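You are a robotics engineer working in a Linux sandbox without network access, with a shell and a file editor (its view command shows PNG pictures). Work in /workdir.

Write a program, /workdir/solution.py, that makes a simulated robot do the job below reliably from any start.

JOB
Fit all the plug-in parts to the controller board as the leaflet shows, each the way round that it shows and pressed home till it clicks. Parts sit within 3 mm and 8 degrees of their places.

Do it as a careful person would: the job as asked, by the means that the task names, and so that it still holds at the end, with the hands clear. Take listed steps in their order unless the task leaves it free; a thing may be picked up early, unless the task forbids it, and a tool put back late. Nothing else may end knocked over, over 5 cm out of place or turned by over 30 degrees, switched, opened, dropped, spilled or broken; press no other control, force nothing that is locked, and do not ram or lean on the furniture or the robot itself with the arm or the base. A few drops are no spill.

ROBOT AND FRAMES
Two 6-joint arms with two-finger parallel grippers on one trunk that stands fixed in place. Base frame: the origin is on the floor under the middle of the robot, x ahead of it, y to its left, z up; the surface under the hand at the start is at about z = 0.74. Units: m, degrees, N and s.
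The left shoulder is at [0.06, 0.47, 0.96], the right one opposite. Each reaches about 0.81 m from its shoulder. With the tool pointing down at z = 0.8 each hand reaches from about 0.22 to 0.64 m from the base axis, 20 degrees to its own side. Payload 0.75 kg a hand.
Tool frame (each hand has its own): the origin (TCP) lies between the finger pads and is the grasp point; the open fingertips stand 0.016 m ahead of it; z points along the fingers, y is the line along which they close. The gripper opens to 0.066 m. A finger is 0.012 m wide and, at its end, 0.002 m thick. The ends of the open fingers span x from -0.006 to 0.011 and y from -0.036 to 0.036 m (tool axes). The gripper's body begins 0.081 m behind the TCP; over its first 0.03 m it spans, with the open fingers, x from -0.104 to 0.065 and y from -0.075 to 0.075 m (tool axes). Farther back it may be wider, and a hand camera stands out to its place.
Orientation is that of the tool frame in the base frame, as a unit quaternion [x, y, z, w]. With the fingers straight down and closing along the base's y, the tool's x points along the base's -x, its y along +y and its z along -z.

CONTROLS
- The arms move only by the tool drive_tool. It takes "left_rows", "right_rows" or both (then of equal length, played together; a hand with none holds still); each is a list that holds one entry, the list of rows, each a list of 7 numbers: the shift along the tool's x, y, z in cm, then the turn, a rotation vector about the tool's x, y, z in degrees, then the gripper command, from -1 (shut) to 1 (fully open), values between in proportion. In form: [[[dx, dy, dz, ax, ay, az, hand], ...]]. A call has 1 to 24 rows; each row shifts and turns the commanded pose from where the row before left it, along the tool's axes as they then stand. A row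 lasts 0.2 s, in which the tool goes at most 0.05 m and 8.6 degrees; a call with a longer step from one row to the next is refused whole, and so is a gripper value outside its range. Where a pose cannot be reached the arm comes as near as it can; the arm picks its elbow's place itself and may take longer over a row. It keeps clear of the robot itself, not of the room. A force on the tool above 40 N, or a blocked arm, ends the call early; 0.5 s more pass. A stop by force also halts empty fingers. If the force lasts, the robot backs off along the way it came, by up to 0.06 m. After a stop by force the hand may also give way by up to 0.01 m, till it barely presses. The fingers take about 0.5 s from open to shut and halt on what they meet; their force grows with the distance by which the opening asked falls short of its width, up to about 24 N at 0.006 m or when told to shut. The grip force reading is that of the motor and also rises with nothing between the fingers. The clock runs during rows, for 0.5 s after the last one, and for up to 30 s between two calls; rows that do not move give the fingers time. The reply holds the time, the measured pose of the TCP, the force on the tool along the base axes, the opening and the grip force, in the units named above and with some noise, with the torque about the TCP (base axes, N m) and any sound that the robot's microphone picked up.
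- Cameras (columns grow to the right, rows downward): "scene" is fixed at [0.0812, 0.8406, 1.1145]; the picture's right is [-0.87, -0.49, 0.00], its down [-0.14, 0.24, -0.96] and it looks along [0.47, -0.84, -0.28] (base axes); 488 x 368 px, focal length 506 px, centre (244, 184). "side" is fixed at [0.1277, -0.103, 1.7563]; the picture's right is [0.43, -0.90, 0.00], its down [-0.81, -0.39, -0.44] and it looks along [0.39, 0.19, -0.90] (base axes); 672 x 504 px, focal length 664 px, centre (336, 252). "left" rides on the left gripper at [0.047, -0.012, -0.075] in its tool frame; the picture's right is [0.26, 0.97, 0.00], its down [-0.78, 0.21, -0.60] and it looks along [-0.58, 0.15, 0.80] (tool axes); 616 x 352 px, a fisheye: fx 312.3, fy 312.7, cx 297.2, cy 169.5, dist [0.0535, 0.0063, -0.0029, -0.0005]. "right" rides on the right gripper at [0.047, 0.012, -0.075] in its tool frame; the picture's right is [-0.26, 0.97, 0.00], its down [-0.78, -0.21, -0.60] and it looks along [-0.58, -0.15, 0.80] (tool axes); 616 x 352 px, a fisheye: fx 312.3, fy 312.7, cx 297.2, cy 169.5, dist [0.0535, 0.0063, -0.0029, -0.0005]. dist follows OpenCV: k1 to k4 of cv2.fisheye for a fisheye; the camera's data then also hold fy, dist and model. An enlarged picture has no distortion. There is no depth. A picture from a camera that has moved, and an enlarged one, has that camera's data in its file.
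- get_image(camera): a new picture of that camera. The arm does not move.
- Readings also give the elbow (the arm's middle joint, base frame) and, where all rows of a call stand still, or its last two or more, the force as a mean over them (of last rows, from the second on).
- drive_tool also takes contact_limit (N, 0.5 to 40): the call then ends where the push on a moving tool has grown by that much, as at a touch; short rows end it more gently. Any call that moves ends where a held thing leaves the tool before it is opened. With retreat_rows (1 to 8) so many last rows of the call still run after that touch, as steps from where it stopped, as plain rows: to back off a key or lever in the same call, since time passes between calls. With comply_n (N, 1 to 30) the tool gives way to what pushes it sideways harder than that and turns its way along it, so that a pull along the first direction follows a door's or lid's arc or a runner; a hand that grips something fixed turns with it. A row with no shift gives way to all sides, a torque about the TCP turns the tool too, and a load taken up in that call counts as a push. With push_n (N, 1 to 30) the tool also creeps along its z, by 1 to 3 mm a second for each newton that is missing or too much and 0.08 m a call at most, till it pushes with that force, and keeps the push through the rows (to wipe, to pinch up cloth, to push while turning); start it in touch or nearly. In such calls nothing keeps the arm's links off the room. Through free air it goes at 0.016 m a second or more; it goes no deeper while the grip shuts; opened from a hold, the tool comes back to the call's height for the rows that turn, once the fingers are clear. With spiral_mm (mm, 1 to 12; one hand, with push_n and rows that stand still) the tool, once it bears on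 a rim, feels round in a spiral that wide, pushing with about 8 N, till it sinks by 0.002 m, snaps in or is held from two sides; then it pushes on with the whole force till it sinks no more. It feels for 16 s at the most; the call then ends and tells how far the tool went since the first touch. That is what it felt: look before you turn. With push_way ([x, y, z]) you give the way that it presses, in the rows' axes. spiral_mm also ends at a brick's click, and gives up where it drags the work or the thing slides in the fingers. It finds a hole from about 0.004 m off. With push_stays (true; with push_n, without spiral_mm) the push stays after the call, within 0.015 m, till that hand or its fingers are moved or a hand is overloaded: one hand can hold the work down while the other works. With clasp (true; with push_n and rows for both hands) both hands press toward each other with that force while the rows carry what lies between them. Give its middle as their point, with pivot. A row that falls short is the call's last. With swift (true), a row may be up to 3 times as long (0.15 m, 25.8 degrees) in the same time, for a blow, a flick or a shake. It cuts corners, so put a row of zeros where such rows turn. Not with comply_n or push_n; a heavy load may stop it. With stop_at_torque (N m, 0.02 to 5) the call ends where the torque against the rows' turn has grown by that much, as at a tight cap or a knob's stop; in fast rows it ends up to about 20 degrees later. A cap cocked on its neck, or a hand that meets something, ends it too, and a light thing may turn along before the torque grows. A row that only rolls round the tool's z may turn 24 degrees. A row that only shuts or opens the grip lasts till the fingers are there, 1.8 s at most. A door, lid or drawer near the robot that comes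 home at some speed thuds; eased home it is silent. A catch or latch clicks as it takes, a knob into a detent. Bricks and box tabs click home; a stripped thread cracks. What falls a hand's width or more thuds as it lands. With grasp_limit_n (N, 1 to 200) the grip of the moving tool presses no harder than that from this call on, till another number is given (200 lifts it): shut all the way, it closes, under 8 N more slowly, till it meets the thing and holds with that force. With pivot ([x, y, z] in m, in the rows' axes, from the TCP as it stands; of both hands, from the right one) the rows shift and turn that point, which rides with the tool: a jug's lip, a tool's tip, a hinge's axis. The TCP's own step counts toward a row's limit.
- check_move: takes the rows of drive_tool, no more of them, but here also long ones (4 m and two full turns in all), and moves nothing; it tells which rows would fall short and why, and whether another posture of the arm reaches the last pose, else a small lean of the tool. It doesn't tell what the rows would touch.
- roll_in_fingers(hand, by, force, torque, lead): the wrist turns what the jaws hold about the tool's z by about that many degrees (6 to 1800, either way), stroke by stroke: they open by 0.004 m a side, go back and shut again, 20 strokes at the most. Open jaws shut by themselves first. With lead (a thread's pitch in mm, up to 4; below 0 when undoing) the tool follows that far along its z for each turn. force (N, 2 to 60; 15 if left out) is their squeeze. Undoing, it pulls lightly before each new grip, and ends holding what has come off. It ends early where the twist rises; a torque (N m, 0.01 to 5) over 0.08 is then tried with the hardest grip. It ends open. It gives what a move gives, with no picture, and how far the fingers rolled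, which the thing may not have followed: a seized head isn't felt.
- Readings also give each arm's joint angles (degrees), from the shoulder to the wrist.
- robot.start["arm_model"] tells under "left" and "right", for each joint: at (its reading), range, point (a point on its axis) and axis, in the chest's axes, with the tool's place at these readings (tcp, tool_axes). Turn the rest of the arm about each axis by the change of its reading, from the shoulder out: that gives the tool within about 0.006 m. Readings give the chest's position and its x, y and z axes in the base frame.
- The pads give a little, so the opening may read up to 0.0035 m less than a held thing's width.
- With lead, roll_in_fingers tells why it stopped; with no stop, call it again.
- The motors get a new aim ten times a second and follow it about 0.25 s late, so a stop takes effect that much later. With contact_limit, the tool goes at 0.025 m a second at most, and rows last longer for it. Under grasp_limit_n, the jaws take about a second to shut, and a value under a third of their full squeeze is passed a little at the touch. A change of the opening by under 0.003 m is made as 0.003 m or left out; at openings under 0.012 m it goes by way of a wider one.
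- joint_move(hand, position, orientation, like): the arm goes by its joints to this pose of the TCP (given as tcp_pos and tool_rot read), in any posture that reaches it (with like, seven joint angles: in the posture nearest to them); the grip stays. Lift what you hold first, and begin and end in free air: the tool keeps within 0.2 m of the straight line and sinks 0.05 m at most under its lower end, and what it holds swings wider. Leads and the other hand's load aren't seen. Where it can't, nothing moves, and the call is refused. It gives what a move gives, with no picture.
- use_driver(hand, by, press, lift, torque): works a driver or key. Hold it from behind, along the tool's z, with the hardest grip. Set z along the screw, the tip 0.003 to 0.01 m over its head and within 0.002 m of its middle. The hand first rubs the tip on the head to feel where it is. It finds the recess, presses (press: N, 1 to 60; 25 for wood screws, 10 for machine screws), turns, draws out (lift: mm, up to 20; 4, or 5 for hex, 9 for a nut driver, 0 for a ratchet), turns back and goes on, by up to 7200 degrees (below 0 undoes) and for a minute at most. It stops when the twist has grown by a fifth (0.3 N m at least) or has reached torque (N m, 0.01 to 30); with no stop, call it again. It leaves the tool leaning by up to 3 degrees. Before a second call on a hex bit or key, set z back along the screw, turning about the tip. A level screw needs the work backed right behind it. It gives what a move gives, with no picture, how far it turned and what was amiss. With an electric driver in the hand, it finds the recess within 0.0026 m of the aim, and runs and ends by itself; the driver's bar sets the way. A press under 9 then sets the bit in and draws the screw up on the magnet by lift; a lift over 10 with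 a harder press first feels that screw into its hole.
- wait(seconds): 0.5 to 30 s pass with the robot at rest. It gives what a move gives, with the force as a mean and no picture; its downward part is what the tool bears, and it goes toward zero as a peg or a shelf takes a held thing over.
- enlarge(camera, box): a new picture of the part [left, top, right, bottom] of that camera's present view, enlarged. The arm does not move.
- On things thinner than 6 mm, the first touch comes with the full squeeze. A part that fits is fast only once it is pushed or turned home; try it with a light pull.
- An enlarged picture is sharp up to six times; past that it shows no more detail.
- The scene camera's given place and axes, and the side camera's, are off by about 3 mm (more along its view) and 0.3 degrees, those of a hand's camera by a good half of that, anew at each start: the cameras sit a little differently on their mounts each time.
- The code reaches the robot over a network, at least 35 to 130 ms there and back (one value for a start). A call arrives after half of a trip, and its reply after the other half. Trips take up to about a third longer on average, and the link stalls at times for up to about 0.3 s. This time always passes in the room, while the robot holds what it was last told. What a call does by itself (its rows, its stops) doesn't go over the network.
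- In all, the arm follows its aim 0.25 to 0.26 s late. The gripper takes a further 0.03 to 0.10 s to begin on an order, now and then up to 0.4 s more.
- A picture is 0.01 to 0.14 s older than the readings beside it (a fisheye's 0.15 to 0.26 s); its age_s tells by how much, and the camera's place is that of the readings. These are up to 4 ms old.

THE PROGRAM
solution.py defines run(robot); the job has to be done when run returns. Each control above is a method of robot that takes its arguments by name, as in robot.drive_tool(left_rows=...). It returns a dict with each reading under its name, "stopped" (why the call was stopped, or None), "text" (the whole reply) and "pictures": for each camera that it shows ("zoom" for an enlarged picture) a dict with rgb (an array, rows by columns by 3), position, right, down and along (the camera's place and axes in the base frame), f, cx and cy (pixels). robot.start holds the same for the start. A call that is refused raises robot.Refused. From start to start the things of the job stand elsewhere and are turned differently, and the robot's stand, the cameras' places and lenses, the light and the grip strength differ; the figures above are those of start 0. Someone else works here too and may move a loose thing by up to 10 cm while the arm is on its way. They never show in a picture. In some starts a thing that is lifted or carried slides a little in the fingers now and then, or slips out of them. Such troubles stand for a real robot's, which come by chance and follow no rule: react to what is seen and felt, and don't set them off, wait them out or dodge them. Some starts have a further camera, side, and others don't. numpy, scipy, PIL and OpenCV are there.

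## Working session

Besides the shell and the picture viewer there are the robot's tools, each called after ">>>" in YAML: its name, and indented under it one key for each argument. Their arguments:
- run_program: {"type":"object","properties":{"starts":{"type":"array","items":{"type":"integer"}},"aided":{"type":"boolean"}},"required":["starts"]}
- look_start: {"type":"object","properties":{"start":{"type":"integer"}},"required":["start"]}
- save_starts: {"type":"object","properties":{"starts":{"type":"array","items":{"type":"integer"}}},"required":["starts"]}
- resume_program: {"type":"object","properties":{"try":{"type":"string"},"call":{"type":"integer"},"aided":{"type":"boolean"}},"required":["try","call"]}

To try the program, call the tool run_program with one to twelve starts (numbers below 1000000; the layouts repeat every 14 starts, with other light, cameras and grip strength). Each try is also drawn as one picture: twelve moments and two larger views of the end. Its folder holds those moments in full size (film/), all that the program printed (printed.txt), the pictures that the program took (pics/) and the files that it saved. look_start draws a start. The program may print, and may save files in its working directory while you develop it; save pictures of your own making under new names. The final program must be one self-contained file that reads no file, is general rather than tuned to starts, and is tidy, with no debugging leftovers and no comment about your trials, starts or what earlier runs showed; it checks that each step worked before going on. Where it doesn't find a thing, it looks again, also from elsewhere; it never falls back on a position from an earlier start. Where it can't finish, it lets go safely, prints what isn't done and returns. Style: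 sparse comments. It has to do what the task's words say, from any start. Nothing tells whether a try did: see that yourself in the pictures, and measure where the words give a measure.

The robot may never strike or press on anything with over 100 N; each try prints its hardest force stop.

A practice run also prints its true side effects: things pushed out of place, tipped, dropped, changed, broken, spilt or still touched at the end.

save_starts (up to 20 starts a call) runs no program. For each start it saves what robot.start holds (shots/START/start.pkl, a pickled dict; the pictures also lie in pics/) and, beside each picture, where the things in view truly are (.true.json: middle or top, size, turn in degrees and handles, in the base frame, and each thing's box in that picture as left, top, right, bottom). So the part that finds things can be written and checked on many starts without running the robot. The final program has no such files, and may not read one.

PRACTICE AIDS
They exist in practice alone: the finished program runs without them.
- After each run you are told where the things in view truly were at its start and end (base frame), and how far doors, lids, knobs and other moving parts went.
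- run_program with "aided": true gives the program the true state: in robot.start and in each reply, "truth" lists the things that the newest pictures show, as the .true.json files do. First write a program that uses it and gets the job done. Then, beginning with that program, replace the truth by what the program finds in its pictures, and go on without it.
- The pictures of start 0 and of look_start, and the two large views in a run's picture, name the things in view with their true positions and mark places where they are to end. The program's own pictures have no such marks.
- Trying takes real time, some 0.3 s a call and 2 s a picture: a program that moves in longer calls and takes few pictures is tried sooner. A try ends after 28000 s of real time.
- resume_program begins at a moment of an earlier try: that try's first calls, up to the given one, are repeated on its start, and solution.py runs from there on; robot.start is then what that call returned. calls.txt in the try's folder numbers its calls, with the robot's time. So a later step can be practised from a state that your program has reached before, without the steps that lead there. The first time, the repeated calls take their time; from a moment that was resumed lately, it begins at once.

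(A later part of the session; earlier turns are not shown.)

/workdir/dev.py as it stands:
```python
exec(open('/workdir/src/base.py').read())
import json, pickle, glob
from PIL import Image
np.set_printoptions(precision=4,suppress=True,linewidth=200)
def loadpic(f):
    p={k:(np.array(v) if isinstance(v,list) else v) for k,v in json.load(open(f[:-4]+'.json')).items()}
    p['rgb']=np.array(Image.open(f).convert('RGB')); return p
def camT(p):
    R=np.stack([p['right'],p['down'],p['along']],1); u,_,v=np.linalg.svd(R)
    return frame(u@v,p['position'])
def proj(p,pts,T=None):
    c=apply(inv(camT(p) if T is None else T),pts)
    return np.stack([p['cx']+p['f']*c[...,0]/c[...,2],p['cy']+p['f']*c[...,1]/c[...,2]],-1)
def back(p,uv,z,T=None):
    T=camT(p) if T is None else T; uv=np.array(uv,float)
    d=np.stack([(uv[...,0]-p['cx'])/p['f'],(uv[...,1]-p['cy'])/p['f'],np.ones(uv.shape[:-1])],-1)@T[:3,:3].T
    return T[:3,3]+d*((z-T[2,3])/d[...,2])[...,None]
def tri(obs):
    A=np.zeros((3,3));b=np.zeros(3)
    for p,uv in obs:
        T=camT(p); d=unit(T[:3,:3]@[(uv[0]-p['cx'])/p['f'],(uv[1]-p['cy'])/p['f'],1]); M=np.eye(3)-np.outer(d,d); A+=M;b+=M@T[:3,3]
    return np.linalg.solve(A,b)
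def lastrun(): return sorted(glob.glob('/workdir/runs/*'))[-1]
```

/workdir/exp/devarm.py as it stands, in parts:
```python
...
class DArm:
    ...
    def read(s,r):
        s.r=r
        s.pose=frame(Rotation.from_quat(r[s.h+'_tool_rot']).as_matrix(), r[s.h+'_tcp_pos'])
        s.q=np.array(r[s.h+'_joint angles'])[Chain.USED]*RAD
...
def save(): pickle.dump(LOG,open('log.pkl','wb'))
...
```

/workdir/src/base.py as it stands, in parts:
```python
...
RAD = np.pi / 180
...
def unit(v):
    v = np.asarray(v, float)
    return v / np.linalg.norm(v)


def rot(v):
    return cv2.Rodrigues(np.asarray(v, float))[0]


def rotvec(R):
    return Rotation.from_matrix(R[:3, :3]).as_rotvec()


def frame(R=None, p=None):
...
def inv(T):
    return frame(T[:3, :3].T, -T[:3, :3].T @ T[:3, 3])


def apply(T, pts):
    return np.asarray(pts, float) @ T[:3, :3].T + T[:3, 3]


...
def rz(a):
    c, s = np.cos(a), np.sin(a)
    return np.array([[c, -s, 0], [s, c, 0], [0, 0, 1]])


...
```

```bash
cd /workdir
cat > src/vision.py <<'E'


# ---------------------------------------------------------------- solids and pictures

# colour, how far the hue may stray, how far the brightness may stray
PAINTS = {
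    'black': ((38, 38, 40), 0.16, 0.45), 'white': ((200, 200, 198), 0.10, 0.45), 'grey': ((120, 120, 125), 0.12, 0.5),
    'metal': ((150, 153, 156), 0.17, 1.0), 'gold': ((130, 108, 45), 0.33, 0.8), 'red': ((165, 38, 36), 0.30, 0.55),
    'purple': ((105, 52, 150), 0.22, 0.6), 'blue': ((42, 85, 185), 0.22, 0.6), 'yellow': ((200, 165, 40), 0.22, 0.6),
    'teal': ((35, 125, 130), 0.17, 0.55), 'orange': ((205, 112, 45), 0.22, 0.55), 'green': ((55, 140, 75), 0.18, 0.55),
    'pcb': ((42, 95, 55), 0.20, 0.5), 'pink': ((205, 150, 165), 0.12, 0.5), 'slate': ((62, 62, 66), 0.14, 0.5),
}
PAINT_NAMES = list(PAINTS)


def tint(rgb):
    """Two hue values and a log brightness for each colour."""
    rgb = np.asarray(rgb, np.float32)
    r, g, b = rgb[..., 0], rgb[..., 1], rgb[..., 2]
    m = (r + g + b) / 3 + 22
    return np.stack([(r - g) * 0.707 / m, (r + g - 2 * b) * 0.408 / m, np.log(m)], -1)


PAINT_TINT = tint([p[0] for p in PAINTS.values()])
PAINT_SPREAD = np.array([(p[1], p[1], p[2]) for p in PAINTS.values()], np.float32)


def likeness(tints, paint):
    d = (tints - PAINT_TINT[paint]) / PAINT_SPREAD[paint]
    return np.exp(-0.5 * (d[..., 0] ** 2 + d[..., 1] ** 2 + d[..., 2] ** 2))


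def box(x, y, z0, sx, sy, z1, paint, bevel=0.0, weight=1.0):
    return (x - sx / 2, y - sy / 2, z0), (x + sx / 2, y + sy / 2, z1), paint, False, bevel, weight


def disc(x, y, z0, size, z1, paint, bevel=0.0, weight=1.0):
    return (x - size / 2, y - size / 2, z0), (x + size / 2, y + size / 2, z1), paint, True, bevel, weight


def cross(a, b):
    return np.stack([a[..., 1] * b[..., 2] - a[..., 2] * b[..., 1], a[..., 2] * b[..., 0] - a[..., 0] * b[..., 2],
                     a[..., 0] * b[..., 1] - a[..., 1] * b[..., 0]], -1)


def dot(a, b):
    return np.einsum('...i,...i->...', a, b)


def units(a):
    return a / (np.sqrt(dot(a, a))[..., None] + 1e-12)


class Shape:
    """A rigid thing of upright boxes and cylinders, given in mm."""

    def __init__(self, solids):
        self.lo = np.array([s[0] for s in solids]) / 1000
        self.hi = np.array([s[1] for s in solids]) / 1000
        self.paint = np.array([PAINT_NAMES.index(s[2]) for s in solids])
        self.round = np.array([s[3] for s in solids])
        self.trust = np.array([s[5] for s in solids])
        self.middle = (self.lo.min(0) + self.hi.max(0)) / 2
        self.size = self.hi.max(0) - self.lo.min(0)
        edges = [e + (i,) for i, s in enumerate(solids) if s[5] > 0 for e in self.edges_of(i, s[4] / 1000)]
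        self.e0, self.e1, self.na, self.nb, self.bevel, self.kind, self.solid = map(np.array, zip(*edges))
        self.length = np.linalg.norm(self.e1 - self.e0, axis=1)

    def edges_of(self, i, r):
        """Ends, the normals of both faces, the rounding and the kind (0 corner, 1 print, 2 flank of a cylinder)."""
        lo, hi = self.lo[i], self.hi[i]
        mid, half = (lo + hi) / 2, (hi - lo) / 2 - r
        flat = (hi - lo) < 1e-4
        kind = int(flat.any())
        if self.round[i]:
            ring = [np.array([np.cos(a), np.sin(a), 0]) for a in np.linspace(0, 2 * np.pi, 21)]
            for s in (1,) if kind else (1, -1):
                c = mid + s * half[2] * Z
                for a, b in zip(ring, ring[1:]):
                    yield c + a * half[0] * 1.008, c + b * half[0] * 1.008, s * Z, unit(a + b), r, kind
                if not kind:
                    yield c, 2 * mid - c, X, -X, half[0] + r, 2
            return
        for k in np.flatnonzero(~flat):
            a, b = sorted(np.delete(np.arange(3), k), key=lambda j: not flat[j])
            for sa in (np.sign(mid[a]) or 1,) if kind else (1, -1):
                for sb in (1, -1):
                    na, nb, run = sa * np.eye(3)[a], sb * np.eye(3)[b], half * np.eye(3)[k]
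                    c = mid + half * (na + nb)
                    yield c - run, c + run, na, nb, r, kind

    def hits(self, eye, rays):
        """For each ray and solid, where the ray enters (in ray lengths); inf for a miss."""
        rays = np.where(np.abs(rays) < 1e-9, 1e-9, rays).astype(np.float32)
        near, far = [], []
        for k in range(3):
            a = np.outer(1 / rays[:, k], (self.lo[:, k] - eye[k]).astype(np.float32))
            b = np.outer(1 / rays[:, k], (self.hi[:, k] - eye[k]).astype(np.float32))
            near.append(np.minimum(a, b))
            far.append(np.maximum(a, b))
        if self.round.any():
            c = ((self.lo + self.hi) / 2 - eye)[self.round, :2]
            radius = (self.hi - self.lo)[self.round, 0] / 2
            aa = dot(rays[:, :2], rays[:, :2])[:, None]
            t = rays[:, :2] @ c.T / aa
            left = t * t - (dot(c, c) - radius ** 2) / aa
            near[0][:, self.round] = np.where(left > 0, t - np.sqrt(np.abs(left)), np.inf)
            far[0][:, self.round] = t + np.sqrt(np.abs(left))
        enter = np.maximum(np.maximum(near[0], near[1]), near[2])
        return np.where((enter <= np.minimum(np.minimum(far[0], far[1]), far[2])) & (enter > 0), enter, np.inf)

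    def hides(self, eye, pts):
        return self.hits(eye, pts - eye).min(1) < 1

    def edge_points(self, eye, e, t):
        """The seen point at the fraction t of each edge e, and the way out of the solid there."""
        run = self.e1[e] - self.e0[e]
        core = self.e0[e] + t[:, None] * run
        fa, fb = dot(self.na[e], eye - core), dot(self.nb[e], eye - core)
        kind = self.kind[e]
        crease = (fa > 0) & (fb > 0) & (kind == 0)
        out = units(cross(run, core - eye))
        hint = np.where((kind == 1)[:, None], self.nb[e], self.na[e] + self.nb[e])
        out *= np.where(dot(out, hint) < 0, -1, 1)[:, None]
        pts = core + self.bevel[e][:, None] * np.where(crease[:, None], units(hint), out)
        faces = np.where(kind == 1, fa > 0, (fa > 0) | (fb > 0) | (kind == 2))
        return pts, out, crease, faces

    def outline(self, eye, spacing, keep=None):
        """Points on the edges seen from eye, with the paints inside and outside (-1: unknown)."""
        n = np.maximum(self.length / spacing, 0)
        count = np.floor(np.cumsum(n) + 0.5).astype(int)
        count = np.diff(count, prepend=0)
        e = np.repeat(np.arange(len(n)), count)
        t = (np.arange(len(e)) - np.repeat(np.cumsum(count) - count, count) + 0.5) / count[e]
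        pts, out, crease, ok = self.edge_points(eye, e, t)
        if keep is not None:
            ok &= keep(pts)
        e, t, pts, out, crease = e[ok], t[ok], pts[ok], out[ok], crease[ok]
        depth = self.hits(eye, pts + 6e-5 * out - eye)
        depth[np.arange(len(e)), self.solid[e]] = np.inf
        first = depth.argmin(1)
        reach = depth[np.arange(len(e)), first]
        ok = reach > 1 - 3e-4 / np.linalg.norm(pts - eye, axis=1)
        inner = self.paint[self.solid[e]]
        outer = np.where(crease, inner, np.where(np.isfinite(reach), self.paint[first], -1))
        weight = self.trust[self.solid[e]] * np.where(inner == outer, 0.35, 1.0)
        found = dict(e=e, t=t, pts=pts, out=out, inner=inner, outer=outer, weight=weight)
        return {k: v[ok] for k, v in found.items()}


class View:
    """A pinhole picture with its camera's pose."""

    def __init__(self, rgb, f, cx, cy, pose):
        self.rgb, self.f, self.centre, self.pose = rgb.astype(np.float32), f, np.array([cx, cy]), pose
        self.levels = [self.rgb]
        self.seen = None

    def level(self, k):
        while len(self.levels) <= k:
            self.levels.append(cv2.pyrDown(self.levels[-1]))
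        return self.levels[k]

    def pixels(self, cam_pts):
        return self.centre + self.f * cam_pts[..., :2] / np.maximum(cam_pts[..., 2:], 1e-3)

    def project(self, pts):
        return self.pixels(apply(inv(self.pose), pts))

    def rays(self, uv):
        d = (np.asarray(uv, float) - self.centre) / self.f
        return np.concatenate([d, np.ones(d.shape[:-1] + (1,))], -1) @ self.pose[:3, :3].T

    def ground(self, uv, z):
        d = self.rays(uv)
        return self.pose[:3, 3] + d * ((z - self.pose[2, 3]) / d[..., 2])[..., None]

    def inside(self, uv, border=4):
        h, w = self.rgb.shape[:2]
        ok = (uv[..., 0] > border) & (uv[..., 1] > border) & (uv[..., 0] < w - border) & (uv[..., 1] < h - border)
        if self.seen is not None:
            ok &= self.seen[np.clip(uv[..., 1], 0, h - 1).astype(int), np.clip(uv[..., 0], 0, w - 1).astype(int)] > 0
        return ok

    def sample(self, uv, level=0):
        uv = (uv / 2 ** level).astype(np.float32)
        return cv2.remap(self.level(level), uv[..., 0], uv[..., 1], cv2.INTER_LINEAR, borderMode=cv2.BORDER_REPLICATE)


REACH = 9


def edge_evidence(view, shape, T, level, others=(), count=260):
    """How well the picture shows each edge point of the shape, at each offset across the edge."""
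    C = inv(view.pose) @ T
    eye = inv(C)[:3, 3]
    span = np.linalg.norm(eye - shape.middle)
    spacing = max(np.sum(np.sort(shape.size)[1:]) * 5 / count, 3 * span / view.f) if shape.size.max() < 0.1 else \
        max(5e-4, span * 3200 / view.f / count)
    o = shape.outline(eye, spacing, lambda p: view.inside(view.pixels(apply(C, p))))
    ok = np.ones(len(o['e']), bool)
    for other, U in others:
        ok &= ~other.hides(apply(inv(U), view.pose[:3, 3]), apply(inv(U) @ T, o['pts'] + 4e-4 * o['out']))
    o = {k: v[ok] for k, v in o.items()}
    if len(o['e']) < 12:
        return None
    cam = apply(C, o['pts'])
    o['uv'] = view.pixels(cam)
    run = view.pixels(cam + 1e-4 * units(shape.e1 - shape.e0)[o['e']] @ C[:3, :3].T) - o['uv']
    o['weight'] = o['weight'] * np.clip(np.linalg.norm(run, axis=1) * cam[:, 2] / view.f / 1e-4 * 1.5, 0, 1)
    run = units(run)
    normal = np.stack([run[:, 1], -run[:, 0]], 1)
    o['normal'] = normal * np.sign(dot(normal, view.pixels(cam + 1e-4 * o['out'] @ C[:3, :3].T) - o['uv']))[:, None]
    step = 2 ** level
    line = o['uv'][:, None] + o['normal'][:, None] * (step * np.arange(-REACH - 2, REACH + 3))[None, :, None]
    along = max(step, 2) * run[:, None]
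    rgb = (view.sample(line, level) + view.sample(line + along, level) + view.sample(line - along, level)) / 3
    jump = np.linalg.norm(rgb[:, 3:-1] - rgb[:, 1:-3], axis=2) / (rgb[:, 2:-2].mean(2) + 50)
    tints = tint(rgb)
    inner, outer = o['inner'][:, None], o['outer'][:, None]
    fits = 0.08 + likeness(tints[:, :-4], inner)
    beyond = np.where(outer < 0, 1.15 - likeness(tints[:, 4:], inner) * (inner != PAINT_NAMES.index('metal')) * 0.8,
                      0.15 + likeness(tints[:, 4:], np.maximum(outer, 0)))
    a, b, c = jump[:, :-2], jump[:, 1:-1], jump[:, 2:]
    peak = (b >= a) & (b > c)
    o['offset'] = step * (np.arange(-REACH + 1, REACH) + np.where(peak, 0.5 * (a - c) / np.minimum(a - 2 * b + c, -1e-6), 0))
    o['strength'] = peak * b * b / (b * b + 0.12 ** 2) * np.sqrt(fits * beyond)[:, 1:-1]
    return o


def fit_pose(view, shape, T, spread, levels=(2, 1, 0), others=(), count=260, prior=None):
    """Refine the pose T. spread is a 6x6 matrix whose columns span the likely error (shift, turn; base axes)."""
    prior = T if prior is None else prior
    stiff = np.linalg.inv(spread @ spread.T)
    quality, covariance = 0.0, spread @ spread.T
    for level in levels:
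        o = edge_evidence(view, shape, T, level, others, count)
        if o is None:
            return T, 0.0, covariance
        step = 2 ** level
        pivot = apply(T, shape.middle)
        pts = apply(T, o['pts'])
        cam = apply(inv(view.pose), pts)
        grad = np.concatenate([o['normal'], -dot(o['normal'], cam[:, :2] / cam[:, 2:])[:, None]], 1) * view.f / cam[:, 2:]
        grad = grad @ view.pose[:3, :3].T
        J = np.concatenate([grad, cross(pts - pivot, grad)], 1)
        off = np.concatenate([pivot - apply(prior, shape.middle), rotvec(T[:3, :3] @ prior[:3, :3].T)])
        d = np.zeros(6)
        for width in (4.0, 3.0, 2.0, 1.4, 1.0, 0.8) if level else (3.0, 2.0, 1.3, 0.9, 0.7, 0.7):
            miss = o['offset'] - (J @ d)[:, None]
            vote = o['strength'] ** 2 * np.exp(-0.5 * (miss / (width * step)) ** 2)
            total = vote.sum(1)
            w = o['weight'] * total / (total + 0.08) / (2.0 * step * max(width, 1)) ** 2
            target = (vote * o['offset']).sum(1) / (total + 1e-9)
            H = (J.T * w) @ J + stiff
            d = np.linalg.solve(H, (J.T * w) @ target - stiff @ off)
        covariance = np.linalg.inv(H)
        miss = o['offset'] - (J @ d)[:, None]
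        quality = np.average((o['strength'] * np.exp(-0.5 * (miss / (1.1 * step)) ** 2)).max(1), weights=o['weight'])
        turn = rot(d[3:])
        T = frame(turn, pivot + d[:3] - turn @ pivot) @ T
    return T, quality, covariance


def loose(shift, turn):
    return np.diag(np.concatenate([np.ones(3) * shift, np.ones(3) * turn * RAD]))
E
cat > exp/pmodels.py <<'E'
# parametric models for dimension calibration
def pins(P,n,along_x=False):
    out=[]
    for s in (1,-1):
        out.append(box(s*P['row'],0,P['pin'],P['hw'],P['hl'],P['z0'],'black',0.2,0.7))
        for k in range(n): out.append(box(s*P['row'],(k-(n-1)/2)*2.54,0,0.64,0.64,P['pin'],'gold',0,0.25))
    if along_x: out=[((a[1],a[0],a[2]),(b[1],b[0],b[2]))+tuple(r) for a,b,*r in out]
    return out
PM={}
PM['driver']=(dict(w=23,l=30,row=9.5,pin=6,z0=8.5,z1=10.1,hw=2.5,hl=28,cw=9,cl=14,cy=-1,cz=12.4,ty=11,td=5,tz=14),
  lambda P,c='purple':[box(0,0,P['z0'],P['w'],P['l'],P['z1'],c,0.25),box(0,P['cy'],P['z1'],P['cw'],P['cl'],P['cz'],'black',0.25),disc(0,P['ty'],P['z1'],P['td'],P['tz'],'white',0.25)]+pins(P,11))
PM['cpu']=(dict(w=51,l=23,row=9.5,pin=6,z0=8.5,z1=10.1,hw=2.5,hl=48.3,cw=10,cl=10,cx=5,cz=11.6,ux=-21,uw=8,ul=8,uz=13.5,bx=16,bw=4,bz=12),
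  lambda P:[box(0,0,P['z0'],P['w'],P['l'],P['z1'],'teal',0.25),box(P['cx'],0,P['z1'],P['cw'],P['cl'],P['cz'],'black',0.25),box(P['ux'],0,P['z1'],P['uw'],P['ul'],P['uz'],'metal',0.4),box(P['bx'],0,P['z1'],P['bw'],P['bw'],P['bz'],'white',0.25)]+pins(P,19,True))
PM['reg']=(dict(w=23,l=25,row=9.5,pin=6,z0=8.5,z1=10.1,hw=2.5,hl=23,cw=12,cl=12,cy=-5,cz=16,ty=7,td=7,tz=18.5),
  lambda P:[box(0,0,P['z0'],P['w'],P['l'],P['z1'],'white',0.25),box(0,P['cy'],P['z1'],P['cw'],P['cl'],P['cz'],'black',1.2),disc(0,P['ty'],P['z1'],P['td'],P['tz'],'metal',0.5)]+pins(P,9))
PM['sink']=(dict(w=14,l=14,h=17,rz=2,bz=5,rw=2,fw=1.2),
  lambda P:[box(0,0,P['rz'],P['w'],P['l'],P['bz'],'metal',0.15)]+[box(s*(P['w']-P['rw'])/2,0,0,P['rw'],P['l'],P['rz'],'metal',0.15) for s in (1,-1)]+[box(k*(P['w']-P['fw'])/4,0,P['bz'],P['fw'],P['l'],P['h'],'metal',0.15) for k in range(-2,3)])
PM['plug']=(dict(w=22,l=12,h=21,tw=19.5,tl=7.5,tz=8,hp=5.08,hw=3,h0=12,h1=15.5,sd=3.4),
  lambda P:[box(0,0,P['tz'],P['w'],P['l'],P['h'],'green',0.8),box(0,0,0,P['tw'],P['tl'],P['tz']+0.8,'green',0.8)]+[box((k-1.5)*P['hp'],-P['l']/2-0.02,P['h0'],P['hw'],0.04,P['h1'],'black') for k in range(4)]+[disc((k-1.5)*P['hp'],0,P['h'],P['sd'],P['h']+0.04,'metal') for k in range(4)])
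PM['relay']=(dict(w=22,l=16,h=29,z0=8,bx=7.5,bl=9,bw=0.8),
  lambda P:[box(0,0,P['z0'],P['w'],P['l'],P['h'],'orange',0.9)]+[box(s*P['bx'],0,0,P['bw'],P['bl'],P['z0'],'metal',0.1,0.6) for s in (1,-1)])
PM['fuse']=(dict(w=19,l=6,h=19,z0=6.5,bx=4.6,bl=0.8,bw=5.2),
  lambda P,c='blue':[box(0,0,P['z0'],P['w'],P['l'],P['h'],c,0.7)]+[box(s*P['bx'],0,0,P['bw'],P['bl'],P['z0'],'metal',0.1,0.6) for s in (1,-1)])
PM['knob']=(dict(d=18,h=16,hd=6.5),
  lambda P:[disc(0,0,0,P['d'],P['h'],'black',0.5),disc(0,0,0,P['hd'],-0.04,'black')][:1])
PM['stand']=(dict(w=30,l=16,h=9,sw=16,sl=2),
  lambda P:[box(0,0,0,P['w'],P['l'],P['h'],'pink',0.3),box(0,0,P['h'],P['sw'],P['sl'],P['h']+0.04,'black')])
def board(P):
    z=P['z']; S=[box(0,0,0,230,155,P['bz'],'slate',0.8,0.3),box(0,0,z-1.6,P['pw'],P['pl'],z,'pcb',0.2)]
    def pat(x,y,w,l,c,k=1): return box(x,y,z,w,l,z+0.02*k,c)
    def hdr(x,y,w,l,h,sw,sl): return [box(x,y,z,w,l,h,'black',0.2),box(x,y,h,sw,sl,h+0.04,'black',0,2)]
    for k,c in enumerate(('red','purple','blue','yellow')):
        x=P['dx']+k*P['dp']
        S+=[pat(x,P['dy'],P['dpw'],P['dpl'],c),disc(x,P['doty'],z,P['dotd'],z+0.04,'white')]
        for s in (1,-1): S+=hdr(x+s*P['row'],P['dy'],P['hw'],P['dl'],P['hz'],P['sw'],P['dsl'])
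        S+=[box(P['mx']+k*P['dp'],P['my'],z,P['mw'],P['ml'],P['mz'],'green',0.2),box(P['mx']+k*P['dp'],P['my'],P['mz'],P['miw'],P['mil'],P['mz']+0.04,'pcb')]
    S+=[pat(P['cx'],P['cy'],P['cpw'],P['cpl'],'teal'),pat(P['ux'],P['cy'],P['uw'],P['ul'],'white')]
    for s in (1,-1): S+=hdr(P['cx'],P['cy']+s*P['row'],P['cl'],P['hw'],P['hz'],P['csl'],P['sw'])
    S+=[pat(P['rx'],P['ry'],P['rpw'],P['rpl'],'white'),disc(P['rx'],P['rdy'],z,P['rdd'],z+0.04,'grey'),pat(P['rx'],P['rqy'],P['rq'],P['rq'],'black',2)]
    for s in (1,-1): S+=hdr(P['rx']+s*P['row'],P['ry'],P['hw'],P['rl'],P['hz'],P['sw'],P['rsl'])
    for y,c in ((P['fy0'],'red'),(P['fy1'],'blue')): S+=[pat(P['fx'],y,P['fpw'],P['fpl'],c)]+hdr(P['fx'],y,P['fw'],P['fl'],P['fz'],P['fsw'],P['fsl'])
    for s in (1,-1): S+=hdr(P['ex']+s*P['er'],P['ey'],P['ew'],P['el'],P['ez'],P['esw'],P['esl'])
    S+=[box(P['jx'],P['jy'],z,P['jw'],P['jw'],P['jz'],'metal',0.4),disc(P['jx'],P['jy'],P['jz'],P['jd'],P['jh'],'metal',0.6)]
    return S
PM['board']=(dict(z=21.6,bz=12,pw=210,pl=135,dx=-80,dp=40,dy=6,dpw=29,dpl=35,doty=17,dotd=6,row=9.5,hw=4,dl=29.8,hz=30,sw=1.5,dsl=27,mx=-80,my=53,mw=23.4,ml=11,mz=30,miw=20.4,mil=8.2,
  cx=-65.5,cy=-43,cpw=58,cpl=29,ux=-98,uw=6,ul=9,cl=49.7,csl=47,rx=-2,ry=-43,rpw=29,rpl=30,rdy=-35.4,rdd=6.5,rqy=-47,rq=11,rl=24.4,rsl=22,fx=84,fy0=50.4,fy1=10.4,fpw=30,fpl=16,fw=22,fl=8,fz=30,fsw=15,fsl=1.6,
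  ex=84.5,ey=-42,er=7.6,ew=9.5,el=16,ez=31,esw=1.6,esl=10,jx=42,jy=-43,jw=13,jz=28,jd=6,jh=41),board)
def mk(n,P=None,*a): return Shape(PM[n][1](P or PM[n][0],*a))
E
cat >> dev.py <<'E'
exec(open('/workdir/src/vision.py').read())
def mkview(p,gain=1): return View(p['rgb']*np.asarray(gain,np.float32),p['f'],p['cx']-.5,p['cy']-.5,camT(p))
def draw(view,items,up=1):
    im=np.clip(view.rgb,0,255).astype(np.uint8).copy()
    if up!=1: im=cv2.resize(im,None,fx=up,fy=up,interpolation=cv2.INTER_CUBIC)
    for sh,T,*c in items:
        o=sh.outline(apply(inv(T),view.pose[:3,3]),0.0004 if sh.size.max()<.1 else .0007)
        for u,v in (view.project(apply(T,o['pts']))+.5)*up:
            if 0<=u<im.shape[1] and 0<=v<im.shape[0]: im[int(v),int(u)]=c[0] if c else (255,255,0)
    return im
def sheet(ims,cols,out,scale=1):
    if scale!=1: ims=[cv2.resize(i,None,fx=scale,fy=scale,interpolation=cv2.INTER_AREA) for i in ims]
    h=max(i.shape[0] for i in ims);w=max(i.shape[1] for i in ims)
    W=np.zeros((h*((len(ims)+cols-1)//cols),w*cols,3),np.uint8)
    for k,i in enumerate(ims): W[k//cols*h:k//cols*h+i.shape[0],k%cols*w:k%cols*w+i.shape[1]]=i
    Image.fromarray(W).save(out)
def label(im,t): cv2.putText(im,t,(3,14),0,0.45,(0,0,0),3); cv2.putText(im,t,(3,14),0,0.45,(255,255,255),1); return im
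E
cat > tmp/t.py <<'E'
exec(open('dev.py').read()); exec(open('exp/pmodels.py').read())
import time
B=frame(rz(-np.pi/2),[0.559,0.03,0.752]); sh=mk('board')
L=[l for l in pickle.load(open('runs/006_start0/log.pkl','rb')) if l['kind']=='pic' and l['tag']=='board']
ims=[]
for l in L:
    v=mkview(l['pic']); t0=time.time()
    T,q,c=fit_pose(v,sh,B,loose(.02,4),(4,4,3,3,2,2,1,1,0),count=600)
    print(l['h'],'%.2f'%q,(T@inv(B)@frame(None,B[:3,3]))[:3,3]-B[:3,3],rotvec(T@inv(B))/RAD,'%.2f'%(time.time()-t0))
    ims.append(draw(v,[(sh,T)]))
sheet(ims[:2]+ims[4:8],3,'tmp/a.png',.8)
E
python3 tmp/t.py
```

```text
left 0.42 [ 0.006  -0.0017  0.0064] [-1.9529  0.1748  2.1258] 0.15
left 0.41 [ 0.0037 -0.0013  0.0052] [-1.9062  0.3999  2.0766] 0.14
left 0.40 [ 0.0026 -0.0018  0.0048] [-1.9298  0.3868  2.0092] 0.12
left 0.42 [0.0003 0.0002 0.0012] [-1.8732  0.5614  1.6564] 0.15
left 0.13 [ 0.0266 -0.0094 -0.0251] [-0.1493 16.2355  1.7078] 0.11
left 0.37 [0.0071 0.0027 0.0066] [-1.5037  0.305   2.6636] 0.12
right 0.42 [-0.0032  0.0041 -0.0012] [-2.4352 -3.4562  4.4708] 0.13
right 0.42 [-0.0034  0.0027 -0.0016] [-2.6499 -3.5457  4.2628] 0.12
right 0.42 [-0.0037  0.0104  0.0037] [-2.1965 -3.1792  4.5913] 0.09
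right 0.37 [-0.0106  0.0125  0.0005] [-2.569  -3.8231  5.0505] 0.14
```

View /workdir/tmp/a.png

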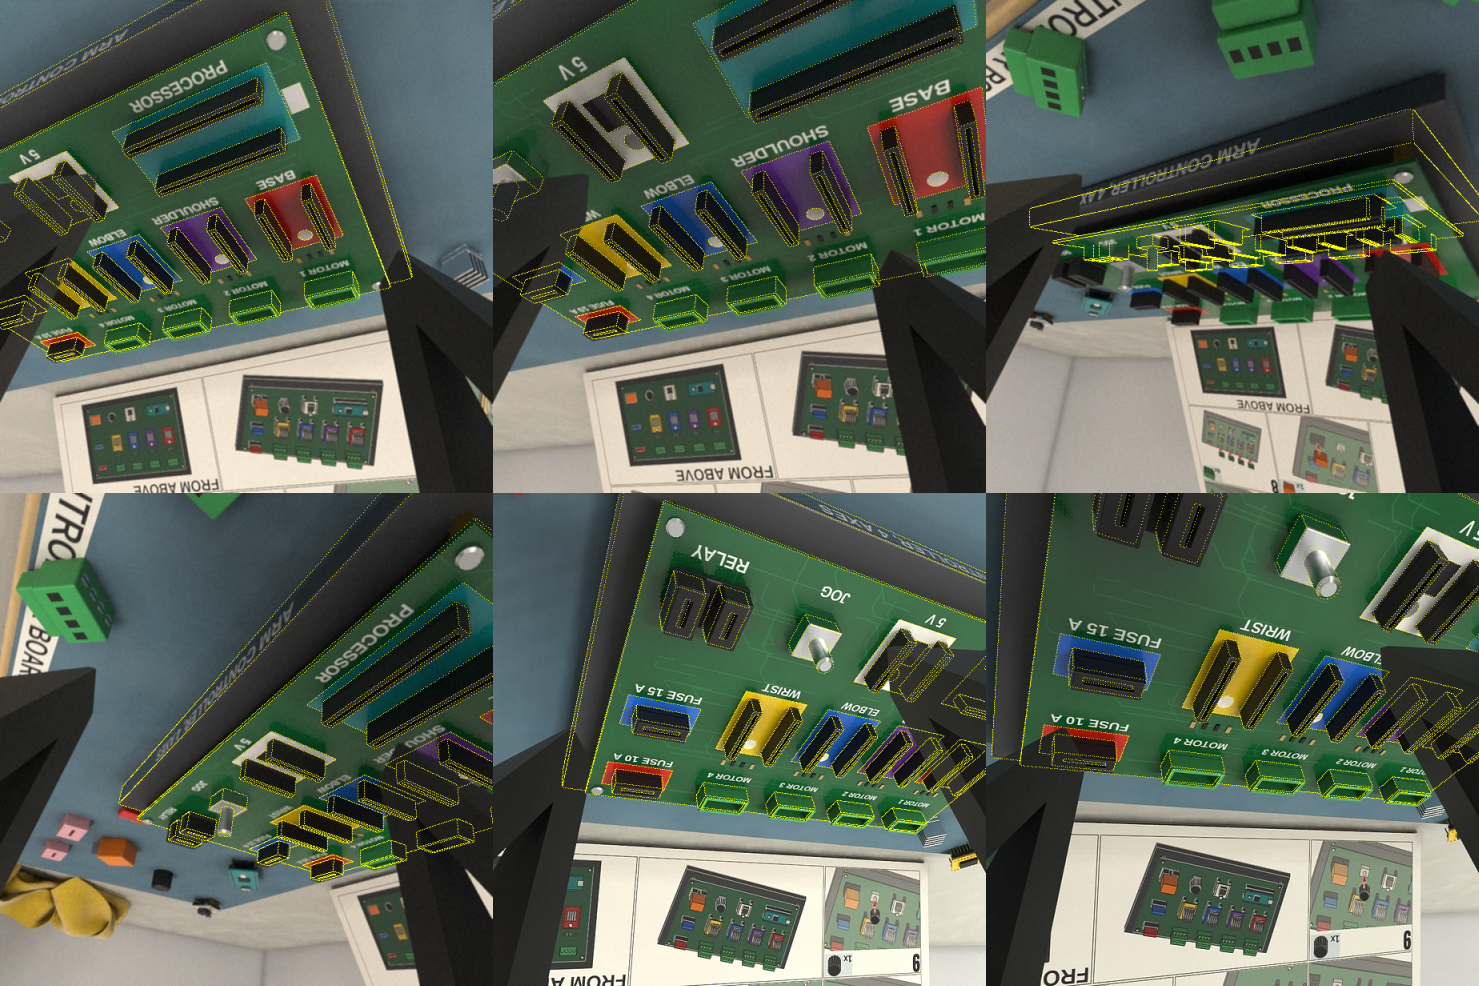

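```bash
cd /workdir; cat > exp/bundle.py <<'E'
def bundle(n,P,views,fixed=(),iters=4,count=900,levels=(1,0),args=None,psig=1.0):
    """views: list of [view,T,spread,prior]; refines P and the poses."""
    keys=[k for k in P if k not in fixed]; P0=dict(P)
    args=args or [()]*len(views)
    for it in range(iters):
        cache={}
        Hs=np.eye(len(keys))/psig**2; bs=-np.array([P[k]-P0[k] for k in keys])/psig**2
        for V,a in zip(views,args):
            if a not in cache: cache[a]=(mk(n,P,*a),[mk(n,{**P,k:P[k]+0.01},*a) for k in keys])
            sh,sh2=cache[a]
            v=V[0]; V[1],q,_=fit_pose(v,sh,V[1],V[2],levels,count=count,prior=V[3]); T=V[1]
            lv=1 if it<1 else 0
            o=edge_evidence(v,sh,T,lv,count=count)
            eye=apply(inv(T),v.pose[:3,3]); pts=apply(T,o['pts']); cam=apply(inv(v.pose),pts)
            g=np.concatenate([o['normal'],-dot(o['normal'],cam[:,:2]/cam[:,2:])[:,None]],1)*v.f/cam[:,2:]@v.pose[:3,:3].T
            piv=apply(T,sh.middle)
            J=np.concatenate([g,cross(pts-piv,g)],1)
            K=np.stack([dot(g,apply(T,s.edge_points(eye,o['e'],o['t'])[0])-pts)/0.01 for s in sh2],1)
            wd=(6,3,2,1.5,1.2,1.0)[min(it,5)]
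            vote=o['strength']**2*np.exp(-.5*(o['offset']/wd)**2); tot=vote.sum(1); w=o['weight']*tot/(tot+.08)/4
            r=(vote*o['offset']).sum(1)/(tot+1e-9)
            st=np.linalg.inv(V[2]@V[2].T); off=np.concatenate([piv-apply(V[3],sh.middle),rotvec(T[:3,:3]@V[3][:3,:3].T)])
            A=(J.T*w)@J+st; Bm=(J.T*w)@K; Ai=np.linalg.inv(A)
            Hs+=(K.T*w)@K-Bm.T@Ai@Bm; bs+=(K.T*w)@r-Bm.T@Ai@((J.T*w)@r-st@off)
            V[4:]=[q]
        d=np.linalg.solve(Hs,bs)
        for k,x in zip(keys,d): P[k]+=x
    sd=np.sqrt(np.diag(np.linalg.inv(Hs)))
    print(n,' '.join('%s=%.2f(%.0f)'%(k,P[k],100*s) for k,s in zip(keys,sd)))
    print('quality',np.round([V[4] for V in views],2))
    return P
E
cat > tmp/t.py <<'E'
exec(open('dev.py').read()); exec(open('exp/pmodels.py').read()); exec(open('exp/bundle.py').read())
B=frame(rz(-np.pi/2),[0.559,0.03,0.752]); sh=mk('board')
L=[l for l in pickle.load(open('runs/006_start0/log.pkl','rb')) if l['kind']=='pic' and l['tag'][:5]=='board']
views=[]
for i,l in enumerate(L):
    v=mkview(l['pic'])
    if l['tag']=='board':
        T0=B if i!=8 else views[-1][1]
        T,q,c=fit_pose(v,sh,T0,loose(.02,4) if i!=8 else loose(.004,.5),(4,4,3,3,2,2,1,1,0),count=600)
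    views.append([v,T,loose(.05,10),T])
for f in ('003_start2/pics/001','003_start2/pics/002','002_start0/pics/013'):
    v=mkview(loadpic(f'runs/{f}_zoom.png')); T,q,c=fit_pose(v,sh,B,loose(.005,.4),(3,2,1,0),count=600); views.append([v,T,loose(.005,.4),B])
P=bundle('board',dict(PM['board'][0]),views,fixed=('dp','dx','dy','z'),iters=7)
pickle.dump(P,open('tmp/Pboard.pkl','wb'))
sh=mk('board',P)
sheet([draw(views[i][0],[(sh,views[i][1])]) for i in (1,13,20,21)],2,'tmp/a.png')
E
python3 tmp/t.py
```

```text
board bz=11.20(5) pw=210.04(4) pl=135.37(4) dpw=29.23(2) dpl=35.34(3) doty=17.26(3) dotd=6.22(4) row=9.51(0) hw=4.16(1) dl=29.49(3) hz=30.02(1) sw=1.42(1) dsl=26.71(8) mx=-80.03(2) my=52.98(2) mw=23.22(3) ml=11.30(3) mz=31.51(2) miw=20.02(4) mil=7.90(4) cx=-66.01(2) cy=-43.06(2) cpw=58.10(5) cpl=29.10(5) ux=-98.53(6) uw=6.24(11) ul=9.32(16) cl=49.85(5) csl=46.86(15) rx=-1.99(2) ry=-43.05(2) rpw=29.30(4) rpl=30.37(4) rdy=-35.54(5) rdd=6.56(7) rqy=-47.03(4) rq=11.00(5) rl=24.41(5) rsl=21.68(14) fx=84.07(2) fy0=50.03(4) fy1=10.00(3) fpw=30.24(5) fpl=16.30(6) fw=20.99(5) fl=7.40(5) fz=31.48(3) fsw=14.73(17) fsl=1.41(7) ex=84.04(2) ey=-43.06(4) er=7.49(1) ew=9.41(3) el=17.41(5) ez=32.50(3) esw=1.58(5) esl=9.48(15) jx=42.08(3) jy=-43.09(3) jw=13.85(4) jz=28.68(4) jd=5.94(5) jh=40.14(6)
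quality [0.46 0.58 0.47 0.57 0.48 0.49 0.47 0.51 0.42 0.51 0.42 0.56 0.5  0.6  0.51 0.61 0.52 0.48 0.44 0.53 0.72 0.72 0.52]
```

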